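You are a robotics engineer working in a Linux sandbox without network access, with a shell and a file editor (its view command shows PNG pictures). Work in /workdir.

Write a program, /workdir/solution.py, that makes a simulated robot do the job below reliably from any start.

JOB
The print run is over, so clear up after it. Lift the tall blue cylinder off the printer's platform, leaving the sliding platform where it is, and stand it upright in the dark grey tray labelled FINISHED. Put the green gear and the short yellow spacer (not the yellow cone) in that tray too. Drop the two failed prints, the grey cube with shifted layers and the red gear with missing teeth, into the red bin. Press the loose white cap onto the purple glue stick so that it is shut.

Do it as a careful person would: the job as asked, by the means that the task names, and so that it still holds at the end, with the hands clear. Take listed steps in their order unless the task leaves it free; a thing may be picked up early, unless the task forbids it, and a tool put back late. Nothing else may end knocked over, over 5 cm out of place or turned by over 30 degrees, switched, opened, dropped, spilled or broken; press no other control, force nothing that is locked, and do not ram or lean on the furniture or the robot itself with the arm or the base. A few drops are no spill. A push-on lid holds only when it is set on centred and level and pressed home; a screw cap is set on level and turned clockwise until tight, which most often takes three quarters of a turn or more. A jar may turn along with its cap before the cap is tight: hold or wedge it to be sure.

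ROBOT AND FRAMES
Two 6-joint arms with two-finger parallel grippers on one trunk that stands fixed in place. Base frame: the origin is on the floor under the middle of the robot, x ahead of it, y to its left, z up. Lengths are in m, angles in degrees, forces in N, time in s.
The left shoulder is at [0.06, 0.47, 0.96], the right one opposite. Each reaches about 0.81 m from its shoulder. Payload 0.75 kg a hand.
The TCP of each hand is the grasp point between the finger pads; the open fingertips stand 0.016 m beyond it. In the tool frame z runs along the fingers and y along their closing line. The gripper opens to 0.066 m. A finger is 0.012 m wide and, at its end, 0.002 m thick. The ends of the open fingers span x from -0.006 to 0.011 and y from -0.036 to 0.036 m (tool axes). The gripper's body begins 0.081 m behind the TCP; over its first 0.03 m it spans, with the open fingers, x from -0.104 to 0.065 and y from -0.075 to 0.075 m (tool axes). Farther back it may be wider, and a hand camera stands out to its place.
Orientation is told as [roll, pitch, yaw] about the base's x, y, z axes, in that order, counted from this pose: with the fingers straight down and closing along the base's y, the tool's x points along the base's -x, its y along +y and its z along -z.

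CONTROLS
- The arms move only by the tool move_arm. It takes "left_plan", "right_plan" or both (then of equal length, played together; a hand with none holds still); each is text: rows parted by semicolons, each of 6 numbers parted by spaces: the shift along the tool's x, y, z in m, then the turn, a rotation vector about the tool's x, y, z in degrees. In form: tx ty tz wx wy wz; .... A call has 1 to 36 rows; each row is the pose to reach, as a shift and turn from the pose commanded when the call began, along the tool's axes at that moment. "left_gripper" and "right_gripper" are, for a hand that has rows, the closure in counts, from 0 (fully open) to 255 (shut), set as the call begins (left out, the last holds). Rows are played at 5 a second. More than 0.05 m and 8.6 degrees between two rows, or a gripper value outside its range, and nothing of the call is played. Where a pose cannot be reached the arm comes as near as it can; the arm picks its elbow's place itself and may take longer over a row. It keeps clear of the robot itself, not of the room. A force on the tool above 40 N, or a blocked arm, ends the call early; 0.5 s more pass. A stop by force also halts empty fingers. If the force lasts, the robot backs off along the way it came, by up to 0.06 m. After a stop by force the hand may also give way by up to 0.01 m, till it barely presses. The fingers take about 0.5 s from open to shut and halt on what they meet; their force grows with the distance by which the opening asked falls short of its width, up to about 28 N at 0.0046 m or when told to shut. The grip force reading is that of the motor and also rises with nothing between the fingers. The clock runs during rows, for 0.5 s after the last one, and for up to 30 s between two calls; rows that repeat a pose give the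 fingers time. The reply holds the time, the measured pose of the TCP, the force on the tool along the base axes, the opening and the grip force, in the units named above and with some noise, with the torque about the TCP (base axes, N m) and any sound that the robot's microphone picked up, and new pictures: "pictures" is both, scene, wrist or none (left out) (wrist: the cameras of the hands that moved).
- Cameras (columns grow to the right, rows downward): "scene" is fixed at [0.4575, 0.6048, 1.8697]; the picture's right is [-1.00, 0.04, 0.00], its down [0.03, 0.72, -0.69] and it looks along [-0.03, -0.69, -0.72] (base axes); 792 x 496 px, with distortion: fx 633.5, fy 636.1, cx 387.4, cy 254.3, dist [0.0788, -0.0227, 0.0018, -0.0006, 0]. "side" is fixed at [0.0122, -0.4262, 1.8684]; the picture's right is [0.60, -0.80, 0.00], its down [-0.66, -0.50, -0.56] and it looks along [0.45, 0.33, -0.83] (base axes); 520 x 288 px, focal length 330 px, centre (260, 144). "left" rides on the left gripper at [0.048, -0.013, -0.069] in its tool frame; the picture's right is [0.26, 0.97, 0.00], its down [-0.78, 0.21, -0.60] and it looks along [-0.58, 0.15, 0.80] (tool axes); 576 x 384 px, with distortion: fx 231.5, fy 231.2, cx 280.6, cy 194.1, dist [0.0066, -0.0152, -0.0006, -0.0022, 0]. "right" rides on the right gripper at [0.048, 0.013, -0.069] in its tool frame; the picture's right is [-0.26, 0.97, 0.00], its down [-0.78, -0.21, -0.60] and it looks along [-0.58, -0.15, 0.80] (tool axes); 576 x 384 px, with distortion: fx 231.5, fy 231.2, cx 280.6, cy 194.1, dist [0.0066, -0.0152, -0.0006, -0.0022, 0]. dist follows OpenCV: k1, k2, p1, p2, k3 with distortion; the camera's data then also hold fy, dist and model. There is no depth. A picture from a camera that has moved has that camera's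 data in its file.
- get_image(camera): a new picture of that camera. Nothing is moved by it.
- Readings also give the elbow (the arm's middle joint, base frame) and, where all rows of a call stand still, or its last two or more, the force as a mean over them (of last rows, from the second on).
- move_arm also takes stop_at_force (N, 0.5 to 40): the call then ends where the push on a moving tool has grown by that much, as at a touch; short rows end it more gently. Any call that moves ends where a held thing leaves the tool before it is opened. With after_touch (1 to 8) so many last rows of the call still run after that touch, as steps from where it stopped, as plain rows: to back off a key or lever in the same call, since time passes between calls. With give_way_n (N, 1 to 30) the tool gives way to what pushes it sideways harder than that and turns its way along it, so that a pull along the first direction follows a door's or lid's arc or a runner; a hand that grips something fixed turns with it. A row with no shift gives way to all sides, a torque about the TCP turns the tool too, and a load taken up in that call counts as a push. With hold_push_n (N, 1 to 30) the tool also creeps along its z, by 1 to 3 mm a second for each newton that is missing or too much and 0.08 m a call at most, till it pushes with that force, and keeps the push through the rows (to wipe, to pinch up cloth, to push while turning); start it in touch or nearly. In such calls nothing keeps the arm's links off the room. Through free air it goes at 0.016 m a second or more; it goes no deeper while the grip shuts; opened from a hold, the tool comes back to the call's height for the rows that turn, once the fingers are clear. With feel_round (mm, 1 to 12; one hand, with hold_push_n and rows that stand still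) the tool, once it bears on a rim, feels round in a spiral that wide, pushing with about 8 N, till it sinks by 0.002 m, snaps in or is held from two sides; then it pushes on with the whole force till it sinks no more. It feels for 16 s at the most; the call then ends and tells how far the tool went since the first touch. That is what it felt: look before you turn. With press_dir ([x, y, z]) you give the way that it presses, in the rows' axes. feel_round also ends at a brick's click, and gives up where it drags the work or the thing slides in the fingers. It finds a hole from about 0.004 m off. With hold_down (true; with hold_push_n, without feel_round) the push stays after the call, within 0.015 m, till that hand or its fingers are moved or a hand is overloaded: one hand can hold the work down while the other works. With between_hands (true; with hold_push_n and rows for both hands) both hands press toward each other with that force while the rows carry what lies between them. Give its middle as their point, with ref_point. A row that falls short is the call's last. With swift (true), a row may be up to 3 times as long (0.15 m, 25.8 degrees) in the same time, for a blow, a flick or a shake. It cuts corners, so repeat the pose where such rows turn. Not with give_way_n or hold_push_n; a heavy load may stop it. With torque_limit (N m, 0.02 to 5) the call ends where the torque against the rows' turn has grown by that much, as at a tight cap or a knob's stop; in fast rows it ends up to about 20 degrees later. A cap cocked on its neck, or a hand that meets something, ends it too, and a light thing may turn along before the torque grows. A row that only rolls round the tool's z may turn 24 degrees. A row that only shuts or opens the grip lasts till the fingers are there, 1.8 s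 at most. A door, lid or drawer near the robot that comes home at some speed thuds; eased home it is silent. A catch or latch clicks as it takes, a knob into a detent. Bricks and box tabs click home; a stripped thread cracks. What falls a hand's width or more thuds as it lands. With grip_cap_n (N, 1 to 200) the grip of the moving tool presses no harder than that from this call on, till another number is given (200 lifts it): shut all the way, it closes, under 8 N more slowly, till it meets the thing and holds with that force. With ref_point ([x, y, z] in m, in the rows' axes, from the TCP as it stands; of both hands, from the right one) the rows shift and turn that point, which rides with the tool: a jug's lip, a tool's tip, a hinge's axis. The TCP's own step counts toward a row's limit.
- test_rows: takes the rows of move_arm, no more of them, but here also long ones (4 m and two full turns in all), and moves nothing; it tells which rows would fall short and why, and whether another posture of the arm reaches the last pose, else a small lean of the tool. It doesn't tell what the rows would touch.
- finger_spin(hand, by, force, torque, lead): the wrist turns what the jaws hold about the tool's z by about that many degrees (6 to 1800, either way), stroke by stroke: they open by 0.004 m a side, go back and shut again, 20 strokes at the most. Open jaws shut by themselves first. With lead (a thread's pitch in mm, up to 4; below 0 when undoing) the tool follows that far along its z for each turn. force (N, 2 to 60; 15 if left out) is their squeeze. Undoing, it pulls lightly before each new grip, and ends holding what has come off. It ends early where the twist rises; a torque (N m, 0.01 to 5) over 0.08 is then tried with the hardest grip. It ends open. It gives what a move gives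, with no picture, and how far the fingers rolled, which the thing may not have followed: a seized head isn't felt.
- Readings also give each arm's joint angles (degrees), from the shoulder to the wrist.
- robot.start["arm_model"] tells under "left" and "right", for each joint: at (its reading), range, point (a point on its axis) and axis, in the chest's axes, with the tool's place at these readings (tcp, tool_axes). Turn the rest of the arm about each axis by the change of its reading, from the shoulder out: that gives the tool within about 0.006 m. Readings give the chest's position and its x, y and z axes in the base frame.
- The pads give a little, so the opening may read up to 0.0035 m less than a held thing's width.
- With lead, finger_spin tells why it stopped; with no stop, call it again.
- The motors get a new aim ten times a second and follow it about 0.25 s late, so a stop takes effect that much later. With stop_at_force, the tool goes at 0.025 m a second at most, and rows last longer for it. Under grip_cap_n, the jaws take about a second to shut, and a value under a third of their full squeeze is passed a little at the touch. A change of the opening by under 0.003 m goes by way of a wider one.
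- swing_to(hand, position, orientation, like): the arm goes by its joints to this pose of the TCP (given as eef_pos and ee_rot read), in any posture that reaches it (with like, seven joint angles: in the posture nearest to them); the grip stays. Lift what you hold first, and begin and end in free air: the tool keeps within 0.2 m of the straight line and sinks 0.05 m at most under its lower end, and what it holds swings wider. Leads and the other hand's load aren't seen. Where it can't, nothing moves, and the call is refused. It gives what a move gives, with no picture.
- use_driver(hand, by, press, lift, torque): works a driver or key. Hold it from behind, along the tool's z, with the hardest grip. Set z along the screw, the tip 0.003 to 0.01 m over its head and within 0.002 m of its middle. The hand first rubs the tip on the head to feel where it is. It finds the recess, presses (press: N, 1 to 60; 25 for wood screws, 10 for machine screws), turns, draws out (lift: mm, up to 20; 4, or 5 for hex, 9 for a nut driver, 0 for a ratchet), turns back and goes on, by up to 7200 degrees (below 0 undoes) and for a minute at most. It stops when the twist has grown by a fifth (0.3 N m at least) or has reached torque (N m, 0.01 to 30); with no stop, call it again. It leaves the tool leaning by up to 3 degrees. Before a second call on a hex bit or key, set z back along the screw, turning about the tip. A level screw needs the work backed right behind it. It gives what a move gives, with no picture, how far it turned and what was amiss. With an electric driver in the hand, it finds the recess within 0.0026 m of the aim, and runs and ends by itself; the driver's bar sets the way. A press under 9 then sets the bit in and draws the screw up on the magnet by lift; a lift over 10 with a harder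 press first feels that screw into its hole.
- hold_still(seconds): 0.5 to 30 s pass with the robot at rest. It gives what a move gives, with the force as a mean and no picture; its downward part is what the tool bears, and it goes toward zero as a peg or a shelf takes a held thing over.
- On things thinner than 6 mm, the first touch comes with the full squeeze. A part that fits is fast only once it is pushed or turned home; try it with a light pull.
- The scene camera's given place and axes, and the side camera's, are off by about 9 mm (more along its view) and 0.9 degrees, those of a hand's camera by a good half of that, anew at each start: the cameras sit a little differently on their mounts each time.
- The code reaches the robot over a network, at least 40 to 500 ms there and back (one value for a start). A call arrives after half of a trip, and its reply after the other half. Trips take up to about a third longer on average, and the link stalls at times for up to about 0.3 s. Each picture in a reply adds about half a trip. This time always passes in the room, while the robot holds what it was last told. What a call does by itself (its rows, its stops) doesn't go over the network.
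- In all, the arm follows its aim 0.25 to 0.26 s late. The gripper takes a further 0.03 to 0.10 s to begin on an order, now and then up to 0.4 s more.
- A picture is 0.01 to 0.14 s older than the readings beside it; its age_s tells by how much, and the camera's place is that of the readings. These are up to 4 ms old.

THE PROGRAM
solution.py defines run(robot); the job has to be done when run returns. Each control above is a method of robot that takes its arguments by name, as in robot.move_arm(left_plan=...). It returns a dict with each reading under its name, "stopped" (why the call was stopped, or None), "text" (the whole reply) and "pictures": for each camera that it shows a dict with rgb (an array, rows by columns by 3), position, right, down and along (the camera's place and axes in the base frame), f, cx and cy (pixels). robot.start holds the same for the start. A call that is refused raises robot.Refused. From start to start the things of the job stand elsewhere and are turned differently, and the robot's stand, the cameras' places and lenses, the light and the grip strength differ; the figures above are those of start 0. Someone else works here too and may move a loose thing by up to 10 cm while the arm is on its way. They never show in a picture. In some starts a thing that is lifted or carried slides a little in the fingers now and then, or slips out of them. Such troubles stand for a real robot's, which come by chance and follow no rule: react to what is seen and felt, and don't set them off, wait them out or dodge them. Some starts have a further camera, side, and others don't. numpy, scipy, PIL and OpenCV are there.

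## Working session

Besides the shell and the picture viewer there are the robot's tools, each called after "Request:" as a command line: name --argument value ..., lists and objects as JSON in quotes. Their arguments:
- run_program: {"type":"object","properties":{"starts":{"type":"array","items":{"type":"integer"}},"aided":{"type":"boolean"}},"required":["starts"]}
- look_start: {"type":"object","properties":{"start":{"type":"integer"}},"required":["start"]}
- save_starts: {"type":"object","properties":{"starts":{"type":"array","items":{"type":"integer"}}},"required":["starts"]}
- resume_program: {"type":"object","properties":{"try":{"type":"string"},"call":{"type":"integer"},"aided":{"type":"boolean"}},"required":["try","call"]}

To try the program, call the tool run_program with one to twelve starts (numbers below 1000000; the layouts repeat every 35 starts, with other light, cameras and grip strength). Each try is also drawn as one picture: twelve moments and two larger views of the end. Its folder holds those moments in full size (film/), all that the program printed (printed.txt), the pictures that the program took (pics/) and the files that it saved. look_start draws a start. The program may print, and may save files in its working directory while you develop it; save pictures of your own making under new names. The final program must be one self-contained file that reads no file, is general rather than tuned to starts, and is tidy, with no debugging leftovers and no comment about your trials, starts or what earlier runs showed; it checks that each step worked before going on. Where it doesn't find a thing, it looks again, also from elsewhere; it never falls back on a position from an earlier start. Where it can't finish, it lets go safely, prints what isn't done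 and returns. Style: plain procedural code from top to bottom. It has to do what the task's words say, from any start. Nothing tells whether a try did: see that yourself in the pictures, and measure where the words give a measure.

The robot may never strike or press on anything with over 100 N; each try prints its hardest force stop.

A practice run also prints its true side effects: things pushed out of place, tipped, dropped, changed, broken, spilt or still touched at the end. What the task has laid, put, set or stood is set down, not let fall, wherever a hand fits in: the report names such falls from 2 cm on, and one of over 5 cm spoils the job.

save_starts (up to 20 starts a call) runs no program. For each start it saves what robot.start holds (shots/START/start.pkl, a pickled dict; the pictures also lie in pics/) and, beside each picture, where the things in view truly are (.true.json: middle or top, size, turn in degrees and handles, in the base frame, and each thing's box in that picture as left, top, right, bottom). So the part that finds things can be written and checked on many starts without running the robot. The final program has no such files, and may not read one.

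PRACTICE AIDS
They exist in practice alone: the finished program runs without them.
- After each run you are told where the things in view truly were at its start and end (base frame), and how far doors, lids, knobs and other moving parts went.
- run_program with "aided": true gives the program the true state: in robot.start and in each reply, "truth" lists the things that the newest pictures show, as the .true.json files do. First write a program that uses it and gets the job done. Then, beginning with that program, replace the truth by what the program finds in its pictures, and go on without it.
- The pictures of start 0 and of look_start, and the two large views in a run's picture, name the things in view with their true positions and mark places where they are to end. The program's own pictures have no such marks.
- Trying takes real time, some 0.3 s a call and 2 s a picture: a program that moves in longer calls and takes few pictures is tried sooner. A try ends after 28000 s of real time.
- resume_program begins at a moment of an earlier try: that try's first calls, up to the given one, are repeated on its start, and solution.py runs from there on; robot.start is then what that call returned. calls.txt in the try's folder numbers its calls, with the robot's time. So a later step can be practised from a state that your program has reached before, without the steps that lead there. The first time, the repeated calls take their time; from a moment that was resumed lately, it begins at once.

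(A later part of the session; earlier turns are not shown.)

Request:
run_program --starts '[7,10,11,12,13,14,15,16,17,19]' --aided true

```text
start 7: the program ran to its end; ended at 266 s after 156 calls; force stops 0; side effects: none; picture: runs/009_start7/film.png
truly, at the start (base frame, m): cylinder middle [0.619, -0.082, 1.113], turned 90.0 degrees; finished tray top [0.46, -0.1, 0.944], turned 90.0 degrees; cube with shifted layers middle [0.422, 0.037, 0.952], turned -139.0 degrees; reject bin middle [0.48, 0.16, 1.002], turned 90.0 degrees; gear with missing teeth middle [0.275, 0.205, 0.948], turned -150.0 degrees; gear middle [0.339, -0.102, 0.948], turned -49.0 degrees; spacer middle [0.264, -0.273, 0.952], turned 79.0 degrees; glue stick middle [0.428, 0.314, 0.982], turned -131.0 degrees; glue stick cap middle [0.34, 0.26, 0.954], turned 90.0 degrees; bench scale tare button middle [0.564, 0.49, 0.959], slid to -0.0 (shut 0.0, open 0.002); cube with shifted layers middle [0.446, 0.184, 0.956], turned -179.0 degrees; bench scale middle [0.65, 0.545, 0.949], turned -90.0 degrees; cone middle [0.583, 0.735, 0.971], turned 136.0 degrees; gear with missing teeth middle [0.52, 0.151, 0.952], turned -96.0 degrees
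truly, at the end (base frame, m): cylinder middle [0.479, -0.047, 1.013], turned 100.0 degrees; finished tray top [0.46, -0.1, 0.944], turned 90.0 degrees; cube with shifted layers middle [0.422, 0.037, 0.952], turned -139.0 degrees; reject bin middle [0.48, 0.16, 1.002], turned 90.0 degrees; gear with missing teeth middle [0.412, 0.133, 0.952], turned -142.0 degrees; gear middle [0.448, -0.118, 0.952], turned -74.0 degrees; spacer middle [0.495, -0.155, 0.956], turned 17.0 degrees; glue stick middle [0.426, 0.315, 0.982], turned -131.0 degrees; glue stick cap middle [0.426, 0.315, 1.022], turned 104.0 degrees; bench scale tare button middle [0.564, 0.49, 0.959], slid to -0.0 (shut 0.0, open 0.002); cube with shifted layers middle [0.446, 0.184, 0.956], turned -179.0 degrees; bench scale middle [0.65, 0.545, 0.949], turned -90.0 degrees
truly, parts that move: bench scale tare button slides from 0 (shut) to 2 (open) mm: -0 at the start, -0 to -0 on the way, -0 at the end; printer print key slides from 0 (shut) to 3 (open) mm: -0 at the start, -0 to -0 on the way, -0 at the end; printer home key slides from 0 (shut) to 3 (open) mm: -0 at the start, -0 to -0 on the way, -0 at the end; printer park key slides from 0 (shut) to 3 (open) mm: -0 at the start, -0 to -0 on the way, -0 at the end; printer stop key slides from 0 (shut) to 3 (open) mm: -0 at the start, -0 to -0 on the way, -0 at the end; printer heat key slides from 0 (shut) to 3 (open) mm: -0 at the start, -0 to -0 on the way, -0 at the end; print platform slides from 0 (shut) to 160 (open) mm: 0 at the start, 0 to 0 on the way, 0 at the end; print head slides from -5 (shut) to 125 (open) mm: -0 at the start, -0 to -0 on the way, -0 at the end
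Not done, or not confirmed: cube to the bin
calls 157 cpu 32 pics 58

start 10: the program ran to its end; ended at 814 s after 455 calls; force stops 38, the hardest at 40 N; side effects: none; picture: runs/009_start10/film.png
truly, at the start (base frame, m): cylinder middle [0.719, -0.282, 1.113], turned 90.0 degrees; finished tray top [0.56, -0.3, 0.944], turned 90.0 degrees; cube with shifted layers middle [0.458, -0.151, 0.952], turned -178.0 degrees; reject bin middle [0.58, -0.04, 1.002], turned 90.0 degrees; gear with missing teeth middle [0.391, -0.078, 0.948], turned 96.0 degrees; gear middle [0.375, -0.179, 0.948], turned 93.0 degrees; spacer middle [0.408, -0.37, 0.952], turned -144.0 degrees; glue stick middle [0.656, 0.079, 0.982], turned -130.0 degrees; finished tray middle [0.56, -0.3, 0.957], turned 90.0 degrees; cone middle [0.683, 0.535, 0.971], turned 136.0 degrees
truly, at the end (base frame, m): cylinder middle [0.582, -0.244, 1.013], turned 96.0 degrees; finished tray top [0.56, -0.3, 0.944], turned 90.0 degrees; cube with shifted layers middle [0.572, -0.075, 0.957], turned 148.0 degrees; reject bin middle [0.58, -0.04, 1.002], turned 90.0 degrees; gear middle [0.538, -0.317, 0.952], turned 54.0 degrees; spacer middle [0.596, -0.342, 0.956], turned -157.0 degrees; glue stick middle [0.656, 0.079, 0.982], turned -130.0 degrees; finished tray middle [0.56, -0.3, 0.957], turned 90.0 degrees
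truly, parts that move: bench scale tare button slides from 0 (shut) to 2 (open) mm: -0 at the start, -0 to -0 on the way, -0 at the end; print platform slides from 0 (shut) to 160 (open) mm: 0 at the start, 0 to 0 on the way, 0 at the end; upright cable chain slides from -2 (shut) to 168 (open) mm: 0.2 at the start, 0.2 to 0.2 on the way, 0.2 at the end; print head slides from -5 (shut) to 125 (open) mm: -0 at the start, -0 to -0 on the way, -0 at the end; printer stop key slides from 0 (shut) to 3 (open) mm: -0 at the start, -0 to -0 on the way, -0 at the end; printer heat key slides from 0 (shut) to 3 (open) mm: -0 at the start, -0 to -0 on the way, -0 at the end; filament feed lever turns from 0 (shut) to 60 (open) degrees: -0 at the start, -0 to -0 on the way, -0 at the end; printer gantry slides from 0 (shut) to 168 (open) mm: 0.5 at the start, 0.5 to 0.6 on the way, 0.6 at the end
Not done, or not confirmed: cap to the stick
calls 456 cpu 27 pics 181 135:stop stopped in row 3 (left hand): the force on the too; 137:stop stopped in row 3 (left hand): the force on the too; 141:stop stopped in row 4 (left hand): the force on the too; 143:stop stopped in row 5 (left hand): the force on the too; 153:stop stopped in row 3 (left hand): the force on the too; 164:stop stopped in row 3 (left hand): the force on the too; 189:stop stopped in row 2 (left ha

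start 11: the program ran to its end; ended at 252 s after 161 calls; force stops 0; side effects: none; picture: runs/009_start11/film.png
truly, at the start (base frame, m): cylinder middle [0.669, -0.332, 1.113], turned 90.0 degrees; finished tray top [0.497, -0.412, 0.944], turned -89.0 degrees; cube with shifted layers middle [0.361, -0.258, 0.952], turned 20.0 degrees; reject bin middle [0.53, -0.09, 1.002], turned 90.0 degrees; gear with missing teeth middle [0.35, -0.107, 0.948], turned 45.0 degrees; gear middle [0.434, -0.255, 0.948], turned -139.0 degrees; spacer middle [0.356, -0.512, 0.952], turned -75.0 degrees; glue stick middle [0.374, 0.118, 0.982], turned 6.0 degrees; finished tray middle [0.497, -0.412, 0.957], turned -89.0 degrees; cone middle [0.633, 0.485, 0.971], turned 136.0 degrees; star knob middle [0.633, 0.585, 0.958], turned 116.0 degrees; sample tray middle [0.665, 0.535, 0.955], turned 87.0 degrees; print platform middle [0.689, -0.332, 1.036], slid to 0.0 (shut 0.0, open 0.16); bench scale tare button middle [0.614, 0.24, 0.959], slid to -0.0 (shut 0.0, open 0.002); gear middle [0.695, 0.485, 0.952], turned 162.0 degrees
truly, at the end (base frame, m): cylinder middle [0.517, -0.359, 1.013], turned 91.0 degrees; finished tray top [0.497, -0.412, 0.944], turned -89.0 degrees; cube with shifted layers middle [0.556, -0.047, 0.957], turned 52.0 degrees; reject bin middle [0.53, -0.09, 1.002], turned 90.0 degrees; gear with missing teeth middle [0.463, -0.118, 0.952], turned 35.0 degrees; gear middle [0.475, -0.429, 0.952], turned 101.0 degrees; spacer middle [0.533, -0.454, 0.956], turned -62.0 degrees; glue stick middle [0.372, 0.12, 0.982], turned 7.0 degrees; finished tray middle [0.497, -0.412, 0.957], turned -89.0 degrees; glue stick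 cap middle [0.372, 0.12, 1.022], turned 90.0 degrees; cone middle [0.633, 0.485, 0.971], turned 136.0 degrees; star knob middle [0.633, 0.585, 0.958], turned 116.0 degrees; sample tray middle [0.665, 0.535, 0.955], turned 87.0 degrees; print platform middle [0.689, -0.332, 1.036], slid to 0.0 (shut 0.0, open 0.16); bench scale tare button middle [0.614, 0.24, 0.959], slid to -0.0 (shut 0.0, open 0.002)
truly, parts that move: print platform slides from 0 (shut) to 160 (open) mm: 0 at the start, 0 to 0 on the way, 0 at the end; bench scale tare button slides from 0 (shut) to 2 (open) mm: -0 at the start, -0 to -0 on the way, -0 at the end; printer print key slides from 0 (shut) to 3 (open) mm: -0 at the start, -0 to -0 on the way, -0 at the end; printer stop key slides from 0 (shut) to 3 (open) mm: -0 at the start, -0 to -0 on the way, -0 at the end; printer home key slides from 0 (shut) to 3 (open) mm: -0 at the start, -0 to -0 on the way, -0 at the end; printer park key slides from 0 (shut) to 3 (open) mm: -0 at the start, -0 to -0 on the way, -0 at the end; upright cable chain slides from -2 (shut) to 168 (open) mm: 0.2 at the start, 0.2 to 0.3 on the way, 0.3 at the end; print head slides from -5 (shut) to 125 (open) mm: -0 at the start, -0 to -0 on the way, -0 at the end
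All done.
calls 162 cpu 14 pics 58

start 12: the program ran to its end; ended at 234 s after 150 calls; force stops 0; side effects: none; picture: runs/009_start12/film.png
truly, at the start (base frame, m): cylinder middle [0.669, -0.132, 1.113], turned 90.0 degrees; finished tray top [0.51, -0.15, 0.944], turned 90.0 degrees; cube with shifted layers middle [0.36, -0.001, 0.952], turned -63.0 degrees; reject bin middle [0.53, 0.11, 1.002], turned 90.0 degrees; gear with missing teeth middle [0.344, 0.113, 0.948], turned 6.0 degrees; gear middle [0.322, -0.155, 0.948], turned -87.0 degrees; spacer middle [0.343, -0.218, 0.952], turned -164.0 degrees; glue stick middle [0.449, 0.287, 0.982], turned 13.0 degrees; glue stick cap middle [0.39, 0.21, 0.954], turned 90.0 degrees; bench scale tare button middle [0.614, 0.44, 0.959], slid to -0.0 (shut 0.0, open 0.002); finished tray middle [0.51, -0.15, 0.957], turned 90.0 degrees; cone middle [0.633, 0.685, 0.971], turned 136.0 degrees
truly, at the end (base frame, m): cylinder middle [0.529, -0.1, 1.013], turned 97.0 degrees; finished tray top [0.51, -0.15, 0.944], turned 90.0 degrees; cube with shifted layers middle [0.517, 0.074, 0.956], turned -98.0 degrees; reject bin middle [0.53, 0.11, 1.002], turned 90.0 degrees; gear with missing teeth middle [0.466, 0.084, 0.952], turned 10.0 degrees; gear middle [0.489, -0.167, 0.952], turned -154.0 degrees; spacer middle [0.548, -0.193, 0.956], turned 175.0 degrees; glue stick middle [0.45, 0.286, 0.982], turned 13.0 degrees; glue stick cap middle [0.45, 0.286, 1.022], turned 104.0 degrees; bench scale tare button middle [0.614, 0.44, 0.959], slid to -0.0 (shut 0.0, open 0.002)
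truly, parts that move: bench scale tare button slides from 0 (shut) to 2 (open) mm: -0 at the start, -0 to -0 on the way, -0 at the end; printer print key slides from 0 (shut) to 3 (open) mm: -0 at the start, -0 to -0 on the way, -0 at the end; printer home key slides from 0 (shut) to 3 (open) mm: -0 at the start, -0 to -0 on the way, -0 at the end; print platform slides from 0 (shut) to 160 (open) mm: 0 at the start, 0 to 0 on the way, -0 at the end; printer stop key slides from 0 (shut) to 3 (open) mm: -0 at the start, -0 to -0 on the way, -0 at the end; printer heat key slides from 0 (shut) to 3 (open) mm: -0 at the start, -0 to -0 on the way, -0 at the end; upright cable chain slides from -2 (shut) to 168 (open) mm: 0.2 at the start, 0.2 to 0.3 on the way, 0.3 at the end; print head slides from -5 (shut) to 125 (open) mm: -0 at the start, -0 to -0 on the way, -0 at the end
All done.
calls 151 cpu 12 pics 48

start 13: the program ran to its end; ended at 247 s after 151 calls; force stops 0; side effects: none; picture: runs/009_start13/film.png
truly, at the start (base frame, m): cylinder middle [0.669, -0.232, 1.113], turned 90.0 degrees; finished tray top [0.51, -0.25, 0.944], turned 90.0 degrees; cube with shifted layers middle [0.383, -0.137, 0.952], turned -146.0 degrees; reject bin middle [0.53, 0.01, 1.002], turned 90.0 degrees; gear with missing teeth middle [0.345, -0.023, 0.948], turned 143.0 degrees; gear middle [0.379, -0.232, 0.948], turned -3.0 degrees; spacer middle [0.388, -0.3, 0.952], turned 72.0 degrees; glue stick middle [0.454, 0.209, 0.982], turned -168.0 degrees; finished tray middle [0.51, -0.25, 0.957], turned 90.0 degrees; bench scale tare button middle [0.614, 0.34, 0.959], slid to -0.0 (shut 0.0, open 0.002); cone middle [0.633, 0.585,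 0.971], turned 136.0 degrees; glue stick cap middle [0.39, 0.11, 0.954], turned 90.0 degrees; star knob middle [0.633, 0.685, 0.958], turned 116.0 degrees
truly, at the end (base frame, m): cylinder middle [0.532, -0.197, 1.013], turned 99.0 degrees; finished tray top [0.51, -0.25, 0.944], turned 90.0 degrees; cube with shifted layers middle [0.627, 0.03, 0.957], turned -92.0 degrees; reject bin middle [0.53, 0.01, 1.002], turned 90.0 degrees; gear with missing teeth middle [0.462, -0.019, 0.952], turned 134.0 degrees; gear middle [0.497, -0.266, 0.952], turned -30.0 degrees; spacer middle [0.546, -0.291, 0.956], turned 41.0 degrees; glue stick middle [0.454, 0.209, 0.982], turned -166.0 degrees; glue stick cap middle [0.454, 0.209, 1.022], turned 105.0 degrees; finished tray middle [0.51, -0.25, 0.957], turned 90.0 degrees; bench scale tare button middle [0.614, 0.34, 0.959], slid to -0.0 (shut 0.0, open 0.002); cone middle [0.633, 0.585, 0.971], turned 136.0 degrees
truly, parts that move: bench scale tare button slides from 0 (shut) to 2 (open) mm: -0 at the start, -0 to -0 on the way, -0 at the end; print platform slides from 0 (shut) to 160 (open) mm: 0 at the start, 0 to 0 on the way, 0 at the end; printer stop key slides from 0 (shut) to 3 (open) mm: -0 at the start, -0 to -0 on the way, -0 at the end; printer heat key slides from 0 (shut) to 3 (open) mm: -0 at the start, -0 to -0 on the way, -0 at the end; upright cable chain slides from -2 (shut) to 168 (open) mm: 0.2 at the start, 0.2 to 0.3 on the way, 0.3 at the end; print head slides from -5 (shut) to 125 (open) mm: -0 at the start, -0 to -0 on the way, -0 at the end; printer gantry slides from 0 (shut) to 168 (open) mm: 0.5 at the start, 0.5 to 0.6 on the way, 0.6 at the end; printer park key slides from 0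 (shut) to 3 (open) mm: -0 at the start, -0 to -0 on the way, -0 at the end
All done.
calls 152 cpu 14 pics 51 37:moved green gear [10. 29.  0.] tilt 0

start 14: the program ran to its end; ended at 265 s after 150 calls; force stops 0; side effects: none; picture: runs/009_start14/film.png
truly, at the start (base frame, m): cylinder middle [0.669, -0.232, 1.113], turned 90.0 degrees; finished tray top [0.51, -0.25, 0.944], turned 90.0 degrees; cube with shifted layers middle [0.395, -0.132, 0.952], turned 66.0 degrees; reject bin middle [0.53, 0.01, 1.002], turned 90.0 degrees; gear with missing teeth middle [0.341, 0.035, 0.948], turned -85.0 degrees; gear middle [0.363, -0.206, 0.948], turned 10.0 degrees; spacer middle [0.471, -0.399, 0.952], turned 114.0 degrees; glue stick middle [0.389, 0.164, 0.982], turned 130.0 degrees; finished tray middle [0.51, -0.25, 0.957], turned 90.0 degrees; bench scale tare button middle [0.614, 0.34, 0.959], slid to -0.0 (shut 0.0, open 0.002); cone middle [0.633, 0.585, 0.971], turned 136.0 degrees; glue stick cap middle [0.39, 0.11, 0.954], turned 90.0 degrees; star knob middle [0.633, 0.685, 0.958], turned 116.0 degrees
truly, at the end (base frame, m): cylinder middle [0.533, -0.196, 1.013], turned 101.0 degrees; finished tray top [0.51, -0.249, 0.944], turned 90.0 degrees; reject bin middle [0.53, 0.01, 1.002], turned 90.0 degrees; gear with missing teeth middle [0.52, 0.015, 0.96], turned -71.0 degrees; gear middle [0.491, -0.269, 0.952], turned -41.0 degrees; spacer middle [0.546, -0.294, 0.956], turned 90.0 degrees; glue stick middle [0.389, 0.166, 0.982], turned 129.0 degrees; glue stick cap middle [0.389, 0.166, 1.022], turned 2.0 degrees; finished tray middle [0.51, -0.249, 0.957], turned 90.0 degrees; bench scale tare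 button middle [0.614, 0.34, 0.959], slid to -0.0 (shut 0.0, open 0.002); cone middle [0.633, 0.585, 0.971], turned 136.0 degrees
truly, parts that move: bench scale tare button slides from 0 (shut) to 2 (open) mm: -0 at the start, -0 to -0 on the way, -0 at the end; print platform slides from 0 (shut) to 160 (open) mm: 0 at the start, 0 to 0 on the way, 0 at the end; printer stop key slides from 0 (shut) to 3 (open) mm: -0 at the start, -0 to -0 on the way, -0 at the end; printer heat key slides from 0 (shut) to 3 (open) mm: -0 at the start, -0 to -0 on the way, -0 at the end; printer print key slides from 0 (shut) to 3 (open) mm: -0 at the start, -0 to -0 on the way, -0 at the end; printer park key slides from 0 (shut) to 3 (open) mm: -0 at the start, -0 to -0 on the way, -0 at the end; upright cable chain slides from -2 (shut) to 168 (open) mm: 0.2 at the start, 0.2 to 0.2 on the way, 0.2 at the end; print head slides from -5 (shut) to 125 (open) mm: -0 at the start, -0 to -0 on the way, -0 at the end
All done.
calls 151 cpu 13 pics 47 88:litter cube moved 19; 112:moved cube [-10.  19.   0.] tilt 90

start 15: the program ran to its end; ended at 226 s after 147 calls; force stops 0; side effects: none; picture: runs/009_start15/film.png
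truly, at the start (base frame, m): cylinder middle [0.619, -0.332, 1.113], turned 90.0 degrees; finished tray top [0.453, -0.384, 0.944], turned 93.0 degrees; cube with shifted layers middle [0.287, -0.234, 0.952], turned -38.0 degrees; reject bin middle [0.48, -0.09, 1.002], turned 90.0 degrees; gear with missing teeth middle [0.277, -0.114, 0.948], turned -133.0 degrees; gear middle [0.297, -0.394, 0.948], turned -38.0 degrees; spacer middle [0.376, -0.536, 0.952], turned -163.0 degrees; glue stick middle [0.36, 0.129, 0.982], turned -63.0 degrees; finished tray middle [0.453, -0.384, 0.957], turned 93.0 degrees; cone middle [0.583, 0.485, 0.971], turned 136.0 degrees; star knob middle [0.583, 0.585, 0.958], turned 116.0 degrees; print platform middle [0.639, -0.332, 1.036], slid to 0.0 (shut 0.0, open 0.16); sample tray middle [0.615, 0.535, 0.955], turned 87.0 degrees; gear middle [0.645, 0.485, 0.952], turned 162.0 degrees; bench scale tare button middle [0.564, 0.24, 0.959], slid to -0.0 (shut 0.0, open 0.002); test cube middle [0.645, 0.585, 0.956], turned 163.0 degrees
truly, at the end (base frame, m): cylinder middle [0.471, -0.328, 1.013], turned 92.0 degrees; finished tray top [0.453, -0.384, 0.944], turned 93.0 degrees; cube with shifted layers middle [0.496, -0.061, 0.956], turned 56.0 degrees; reject bin middle [0.48, -0.09, 1.002], turned 90.0 degrees; gear with missing teeth middle [0.41, -0.124, 0.952], turned -147.0 degrees; gear middle [0.441, -0.403, 0.952], turned -44.0 degrees; spacer middle [0.491, -0.427, 0.956], turned -178.0 degrees; glue stick middle [0.359, 0.13, 0.982], turned -63.0 degrees; finished tray middle [0.453, -0.384, 0.957], turned 93.0 degrees; cone middle [0.583, 0.485, 0.971], turned 136.0 degrees; glue stick cap middle [0.359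, 0.13, 1.022], turned 99.0 degrees; star knob middle [0.583, 0.585, 0.958], turned 116.0 degrees; print platform middle [0.639, -0.332, 1.036], slid to 0.0 (shut 0.0, open 0.16); sample tray middle [0.615, 0.535, 0.955], turned 87.0 degrees; bench scale tare button middle [0.564, 0.24, 0.959], slid to -0.0 (shut 0.0, open 0.002); gear middle [0.645, 0.485, 0.952], turned 162.0 degrees
truly, parts that move: print platform slides from 0 (shut) to 160 (open) mm: 0 at the start, 0 to 0 on the way, 0 at the end; bench scale tare button slides from 0 (shut) to 2 (open) mm: -0 at the start, -0 to -0 on the way, -0 at the end; printer stop key slides from 0 (shut) to 3 (open) mm: -0 at the start, -0 to -0 on the way, -0 at the end; printer heat key slides from 0 (shut) to 3 (open) mm: -0 at the start, -0 to -0 on the way, -0 at the end; printer print key slides from 0 (shut) to 3 (open) mm: -0 at the start, -0 to -0 on the way, -0 at the end; printer home key slides from 0 (shut) to 3 (open) mm: -0 at the start, -0 to -0 on the way, -0 at the end; printer park key slides from 0 (shut) to 3 (open) mm: -0 at the start, -0 to -0 on the way, -0 at the end; upright cable chain slides from -2 (shut) to 168 (open) mm: 0.2 at the start, 0.2 to 0.3 on the way, 0.3 at the end
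All done.
calls 148 cpu 13 pics 47

start 16: the program ran to its end; ended at 332 s after 172 calls; force stops 0; side effects: none; picture: runs/009_start16/film.png
truly, at the start (base frame, m): cylinder middle [0.619, -0.182, 1.113], turned 90.0 degrees; finished tray top [0.46, -0.2, 0.944], turned 90.0 degrees; cube with shifted layers middle [0.283, -0.036, 0.952], turned 140.0 degrees; reject bin middle [0.48, 0.06, 1.002], turned 90.0 degrees; gear with missing teeth middle [0.307, 0.099, 0.948], turned -88.0 degrees; gear middle [0.28, -0.173, 0.948], turned 3.0 degrees; spacer middle [0.391, -0.369, 0.952], turned 89.0 degrees; glue stick middle [0.287, 0.202, 0.982], turned -152.0 degrees; bench scale tare button middle [0.564, 0.39, 0.959], slid to -0.0 (shut 0.0, open 0.002); glue stick cap middle [0.34, 0.16, 0.954], turned 90.0 degrees; finished tray middle [0.46, -0.2, 0.957], turned 90.0 degrees; cone middle [0.583, 0.635, 0.971], turned 136.0 degrees; bench scale middle [0.65, 0.445, 0.949], turned -90.0 degrees; gear middle [0.645, 0.635, 0.952], turned 162.0 degrees; sample tray middle [0.615, 0.685, 0.955], turned 87.0 degrees; star knob middle [0.583, 0.735, 0.958], turned 116.0 degrees
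truly, at the end (base frame, m): cylinder middle [0.484, -0.145, 1.013], turned 99.0 degrees; finished tray top [0.46, -0.2, 0.944], turned 90.0 degrees; cube with shifted layers middle [0.463, 0.015, 0.956], turned 93.0 degrees; reject bin middle [0.48, 0.06, 1.002], turned 90.0 degrees; gear with missing teeth middle [0.413, 0.023, 0.952], turned -87.0 degrees; gear middle [0.438, -0.219, 0.952], turned -34.0 degrees; spacer middle [0.497, -0.244, 0.956], turned 75.0 degrees; glue stick middle [0.287, 0.202, 0.982], turned -152.0 degrees; glue stick cap middle [0.287, 0.202, 1.022], turned 149.0 degrees; bench scale tare button middle [0.564, 0.39, 0.959], slid to -0.0 (shut 0.0, open 0.002); cone middle [0.583, 0.635, 0.971], turned 136.0 degrees; finished tray middle [0.46, -0.2, 0.957], turned 90.0 degrees; bench scale middle [0.65, 0.445, 0.949], turned -90.0 degrees; gear middle [0.645, 0.635, 0.952], turned 162.0 degrees; sample tray middle [0.615, 0.685, 0.955], turned 87.0 degrees; star knob middle [0.583, 0.735, 0.958], turned 116.0 degrees
truly, parts that move: bench scale tare button slides from 0 (shut) to 2 (open) mm: -0 at the start, -0 to -0 on the way, -0 at the end; printer print key slides from 0 (shut) to 3 (open) mm: -0 at the start, -0 to -0 on the way, -0 at the end; printer home key slides from 0 (shut) to 3 (open) mm: -0 at the start, -0 to -0 on the way, -0 at the end; printer park key slides from 0 (shut) to 3 (open) mm: -0 at the start, -0 to -0 on the way, -0 at the end; print platform slides from 0 (shut) to 160 (open) mm: 0 at the start, 0 to 0 on the way, 0 at the end; printer stop key slides from 0 (shut) to 3 (open) mm: -0 at the start, -0 to -0 on the way, -0 at the end; printer heat key slides from 0 (shut) to 3 (open) mm: -0 at the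 start, -0 to -0 on the way, -0 at the end; print head slides from -5 (shut) to 125 (open) mm: -0 at the start, -0 to -0 on the way, -0 at the end
All done.
calls 173 cpu 11 pics 54 36:moved green gear [  5. -88.   0.] tilt 0

start 17: the program ran to its end; ended at 237 s after 161 calls; force stops 0; side effects: none; picture: runs/009_start17/film.png
truly, at the start (base frame, m): cylinder middle [0.719, -0.382, 1.113], turned 90.0 degrees; finished tray top [0.56, -0.4, 0.944], turned 90.0 degrees; cube with shifted layers middle [0.393, -0.307, 0.952], turned 83.0 degrees; reject bin middle [0.58, -0.14, 1.002], turned 90.0 degrees; gear with missing teeth middle [0.399, -0.166, 0.948], turned 130.0 degrees; gear middle [0.382, -0.39, 0.948], turned 145.0 degrees; spacer middle [0.376, -0.473, 0.952], turned 46.0 degrees; glue stick middle [0.605, 0.127, 0.982], turned 141.0 degrees; finished tray middle [0.56, -0.4, 0.957], turned 90.0 degrees; cone middle [0.683, 0.435, 0.971], turned 136.0 degrees; star knob middle [0.683, 0.535, 0.958], turned 116.0 degrees
truly, at the end (base frame, m): cylinder middle [0.593, -0.351, 1.013], turned 95.0 degrees; finished tray top [0.56, -0.4, 0.944], turned 90.0 degrees; cube with shifted layers middle [0.595, -0.124, 0.956], turned 61.0 degrees; reject bin middle [0.573, -0.162, 1.002], turned 87.0 degrees; gear with missing teeth middle [0.506, -0.187, 0.952], turned 136.0 degrees; gear middle [0.541, -0.419, 0.952], turned 123.0 degrees; spacer middle [0.598, -0.442, 0.956], turned 39.0 degrees; glue stick middle [0.606, 0.126, 0.982], turned 141.0 degrees; finished tray middle [0.56, -0.4, 0.957], turned 90.0 degrees; cone middle [0.683, 0.435, 0.971], turned 136.0 degrees; star knob middle [0.683, 0.535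, 0.958], turned 116.0 degrees
truly, parts that move: bench scale tare button slides from 0 (shut) to 2 (open) mm: -0 at the start, -0 to -0 on the way, -0 at the end; print platform slides from 0 (shut) to 160 (open) mm: 0 at the start, 0 to 0 on the way, -0 at the end; upright cable chain slides from -2 (shut) to 168 (open) mm: 0.2 at the start, 0.2 to 0.2 on the way, 0.2 at the end; print head slides from -5 (shut) to 125 (open) mm: -0 at the start, -0 to -0 on the way, -0 at the end; printer stop key slides from 0 (shut) to 3 (open) mm: -0 at the start, -0 to -0 on the way, -0 at the end; printer heat key slides from 0 (shut) to 3 (open) mm: -0 at the start, -0 to -0 on the way, -0 at the end; filament feed lever turns from 0 (shut) to 60 (open) degrees: -0 at the start, -0 to -0 on the way, -0 at the end; printer gantry slides from 0 (shut) to 168 (open) mm: 0.5 at the start, 0.5 to 0.6 on the way, 0.6 at the end
All done.
calls 162 cpu 13 pics 53 93:moved cube [ -4. -21.   0.] tilt 0; 93:moved bin [ -7. -22.   0.] tilt 0; 97:litter cube moved 20; 97:litter red gear moved 23

start 19: the program ran to its end; ended at 302 s after 166 calls; force stops 0; side effects: none; picture: runs/009_start19/film.png
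truly, at the start (base frame, m): cylinder middle [0.719, -0.182, 1.113], turned 90.0 degrees; finished tray top [0.523, -0.236, 0.944], turned -95.0 degrees; cube with shifted layers middle [0.557, -0.053, 0.952], turned 115.0 degrees; reject bin middle [0.58, 0.06, 1.002], turned 90.0 degrees; gear with missing teeth middle [0.478, -0.074, 0.948], turned -171.0 degrees; gear middle [0.394, -0.137, 0.948], turned 86.0 degrees; spacer middle [0.408, -0.323, 0.952], turned -62.0 degrees; glue stick middle [0.541, 0.264, 0.982], turned 62.0 degrees; finished tray middle [0.523, -0.236, 0.957], turned -95.0 degrees; glue stick cap middle [0.44, 0.16, 0.954], turned 90.0 degrees; bench scale tare button middle [0.664, 0.39, 0.959], slid to -0.0 (shut 0.0, open 0.002)
truly, at the end (base frame, m): cylinder middle [0.552, -0.184, 1.013], turned 97.0 degrees; finished tray top [0.523, -0.236, 0.944], turned -95.0 degrees; cube with shifted layers middle [0.557, -0.053, 0.952], turned 115.0 degrees; reject bin middle [0.58, 0.06, 1.002], turned 90.0 degrees; gear with missing teeth middle [0.513, 0.03, 0.952], turned -129.0 degrees; gear middle [0.501, -0.251, 0.952], turned 38.0 degrees; spacer middle [0.555, -0.28, 0.956], turned -73.0 degrees; glue stick middle [0.541, 0.264, 0.982], turned 62.0 degrees; glue stick cap middle [0.541, 0.264, 1.022], turned 106.0 degrees; finished tray middle [0.523, -0.236, 0.957], turned -95.0 degrees; bench scale tare button middle [0.664, 0.39, 0.959], slid to -0.0 (shut 0.0, open 0.002)
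truly, parts that move: bench scale tare button slides from 0 (shut) to 2 (open) mm: -0 at the start, -0 to -0 on the way, -0 at the end; print platform slides from 0 (shut) to 160 (open) mm: 0 at the start, 0 to 0 on the way, -0 at the end; upright cable chain slides from -2 (shut) to 168 (open) mm: 0.2 at the start, 0.2 to 0.2 on the way, 0.2 at the end; print head slides from -5 (shut) to 125 (open) mm: -0 at the start, -0 to -0 on the way, -0 at the end; printer stop key slides from 0 (shut) to 3 (open) mm: -0 at the start, -0 to -0 on the way, -0 at the end; printer heat key slides from 0 (shut) to 3 (open) mm: -0 at the start, -0 to -0 on the way, -0 at the end; filament feed lever turns from 0 (shut) to 60 (open) degrees: -0 at the start, -0 to -0 on the way, -0 at the end; printer gantry slides from 0 (shut) to 168 (open) mm: 0.5 at the start, 0.5 to 0.6 on the way, 0.6 at the end
Not done, or not confirmed: cube to the bin
calls 167 cpu 31 pics 59
```

```bash
cd /workdir && wc -l src/*.py exp/tail.py && cat mk.sh && cat src/a_head.py src/b_shapes.py
```

```text
   73 src/a_head.py
   96 src/b_shapes.py
  295 src/c_vision.py
  184 src/d_arm.py
  335 src/e_world.py
  223 src/f_plan.py
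  307 src/g_job.py
   81 exp/tail.py
 1594 total
#!/bin/sh
cd /workdir; cat src/*.py "$@" exp/tail.py > solution.py
"""Clears up after a print run: sorts the prints into tray and bin, then shuts the glue stick.

Things are found by fitting their outlines to the pictures. One Kalman filter holds the poses of
the things together with the errors of the joint readings and of the fixed cameras. Lengths are in
metres and angles in degrees. A thing is a dict: its name, the middle of its foot (at) and its axes (turn).
"""

import cv2
import numpy as np
from scipy.ndimage import maximum_filter, maximum_filter1d
from scipy.spatial.transform import Rotation

TABLE = 0.94
PLATFORM = 1.044
UP = np.array([0.0, 0.0, 1.0])
SIDE = {"left": 1, "right": -1}


# ---------------------------------------------------------------- geometry

def turn(vector):
    """Rotation matrix of a rotation vector."""
    return cv2.Rodrigues(np.radians(np.asarray(vector, float)))[0]


def turn_vector(matrix):
    return Rotation.from_matrix(matrix).as_rotvec(degrees=True)


def rz(angle):
    return turn([0, 0, angle])


def ry(angle):
    return turn([0, angle, 0])


def aligning(vector, direction):
    """The smallest rotation that points a vector in a direction."""
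    across = np.cross(vector, direction)
    size = np.linalg.norm(across)
    return turn(across / max(size, 1e-9) * np.degrees(np.arctan2(size, vector @ direction)))


def bearing(vector):
    return np.degrees(np.arctan2(vector[1], vector[0]))


def lean(thing):
    """How far a thing is from standing upright."""
    return np.degrees(np.arccos(np.clip(thing["turn"][2, 2], -1, 1)))


def placed(thing, points):
    """Points given in a thing's own axes, in the frame that the thing is given in."""
    return points @ thing["turn"].T + thing["at"]


def relative(frame, points):
    """The inverse of placed."""
    return (points - frame["at"]) @ frame["turn"]


def nudged(thing, change):
    return dict(thing, at=thing["at"] + change[:3], turn=turn(change[3:]) @ thing["turn"])


def ramp(value, middle, width):
    return np.clip(0.5 + (value - middle) / width, 0, 1)


def grid(*ranges):
    return np.stack(np.meshgrid(*ranges, indexing="ij"), -1).reshape(-1, len(ranges))


# ---------------------------------------------------------------- the things

def lathe(*profile):
    """Corner points of a convex round body, given as (radius, height) pairs."""
    a = np.linspace(0, 2 * np.pi, 48, endpoint=False)
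    return np.concatenate([np.c_[r * np.cos(a), r * np.sin(a), np.full(48, z)] for r, z in profile])


def slab(length, width, heights, corner=0.0, shift=(0.0, 0.0)):
    """Corner points of a rounded rectangle, at each of the heights."""
    a = np.radians(np.arange(0, 360, 15) + 7.5)
    x = np.sign(np.cos(a)) * (length / 2 - corner) + corner * np.cos(a) + shift[0]
    y = np.sign(np.sin(a)) * (width / 2 - corner) + corner * np.sin(a) + shift[1]
    return np.concatenate([np.c_[x, y, np.full(24, z)] for z in heights])


def gear(colour):
    return dict(parts=[(colour, lathe((0.0273, 0), (0.0273, 0.016)))], lines=[lathe((0.0041, 0.016))],
                radius=0.027, height=0.016, teeth=18, width=0.054, hold=0.008)


# Parts are convex and have one colour each; lines lie on the top face. The fingers take a thing at
# the height "hold", where it is "width" wide. "walls" is half the outer size and the wall's thickness.
SHAPES = {
    "bin": dict(parts=[("red", np.r_[slab(0.228, 0.139, [0], 0.004), slab(0.233, 0.151, [0.124], 0.003)])],
                lines=[], radius=0.09, height=0.125, walls=(0.1175, 0.076, 0.008), yaws=(-15, 0, 15)),
    "tray": dict(parts=[("slate", np.r_[slab(0.131, 0.191, [0], 0.008), slab(0.142, 0.199, [0.033], 0.012)])],
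                 lines=[], radius=0.075, height=0.035, walls=(0.07, 0.1, 0.008), yaws=range(-40, 41, 20)),
    "cylinder": dict(parts=[("blue", lathe((0.0308, 0), (0.0308, 0.01), (0.0155, 0.0485))),
                            ("blue", lathe((0.0155, 0.0485), (0.0153, 0.131), (0.0107, 0.138)))],
                     lines=[], radius=0.03, height=0.138, width=0.031, hold=0.1),
    "stick": dict(parts=[("purple", lathe((0.0128, 0.0095), (0.0128, 0.0668))),
                         ("purple", lathe((0.0107, 0.0668), (0.0107, 0.0745))),
                         ("black", lathe((0.0129, 0), (0.0129, 0.0095))),
                         ("white", lathe((0.0083, 0.0745), (0.0083, 0.085)))],
                  lines=[lathe((0.0083, 0.085))], radius=0.014, height=0.085, width=0.0256, hold=0.045),
    "green gear": gear("green"),
    "red gear": gear("red"),
    "spacer": dict(parts=[("yellow", lathe((0.0168, 0), (0.0168, 0.024)))], lines=[lathe((0.0063, 0.024))],
                   radius=0.017, height=0.024, width=0.0336, hold=0.012),
    "cube": dict(parts=[("grey", slab(0.0246, 0.0246, [0, 0.0095], shift=(-0.0041, -0.0009))),
                        ("grey", slab(0.0246, 0.0246, [0.0095, 0.018], shift=(0.0005, -0.0009))),
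                        ("grey", slab(0.0246, 0.0246, [0.018, 0.025], shift=(0.0041, 0.0013)))],
                 lines=[slab(0.0246, 0.0246, [0.025], shift=(0.0041, 0.0013))],
                 radius=0.015, height=0.025, yaws=range(0, 360, 20), width=0.027, hold=0.012),
    "cap": dict(parts=[("white", lathe((0.0138, 0), (0.0138, 0.0253), (0.0121, 0.028)))], lines=[],
                radius=0.014, height=0.028, width=0.0276, hold=0.015),
}


def middle(thing):
    return placed(thing, UP * SHAPES[thing["name"]]["height"] / 2)


def corners(thing):
    return placed(thing, np.concatenate([points for _, points in SHAPES[thing["name"]]["parts"]]))


def within(box, point, margin=0.0):
    """Whether a point lies over the inside of the tray or bin, at least a margin from its walls."""
    length, width, wall = SHAPES[box["name"]]["walls"]
    return bool((np.abs(relative(box, point)[..., :2]) < np.array([length, width]) - wall - margin).all())


def prisms(thing):
    """A thing as upright prisms: rows of x, y, yaw, half length, half width, corner radius, bottom, top."""
    shape = SHAPES[thing["name"]]
    rows = []
    if "walls" in shape:
        length, width, wall = shape["walls"]
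        for sign in (-1, 1):
            for x, y, *half in ((length - wall / 2, 0, wall / 2, width), (0, width - wall / 2, length, wall / 2)):
                at = placed(thing, sign * np.array([x, y, 0]))
                rows.append([*at[:2], bearing(thing["turn"][:, 0]), *half, 0, TABLE, TABLE + shape["height"]])
        return rows
    for _, points in shape["parts"]:
        points = placed(thing, points)
        centre, size, yaw = cv2.minAreaRect(np.float32(1000 * points[:, :2]))
        half = np.array(size) / 2000
        corner = half.min() if "yaws" not in shape and lean(thing) < 20 else 0
        rows.append([*np.array(centre) / 1000, yaw, *half, corner, points[:, 2].min(), points[:, 2].max()])
    return rows


def prism_distances(points, rows):
    """Signed distance from each point to each prism."""
    x, y, yaw, length, width, corner, low, high = np.float32(rows).T
    px, py, pz = np.moveaxis(np.float32(points), -1, 0)[..., None]
    cos, sin = np.cos(np.radians(yaw)), np.sin(np.radians(yaw))
    a = np.abs((px - x) * cos + (py - y) * sin) - (length - corner)
    b = np.abs((py - y) * cos - (px - x) * sin) - (width - corner)
    a = np.sqrt(np.maximum(a, 0) ** 2 + np.maximum(b, 0) ** 2) + np.minimum(np.maximum(a, b), 0) - corner
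    b = np.maximum(pz - high, low - pz)
    return np.sqrt(np.maximum(a, 0) ** 2 + np.maximum(b, 0) ** 2) + np.minimum(np.maximum(a, b), 0)
```

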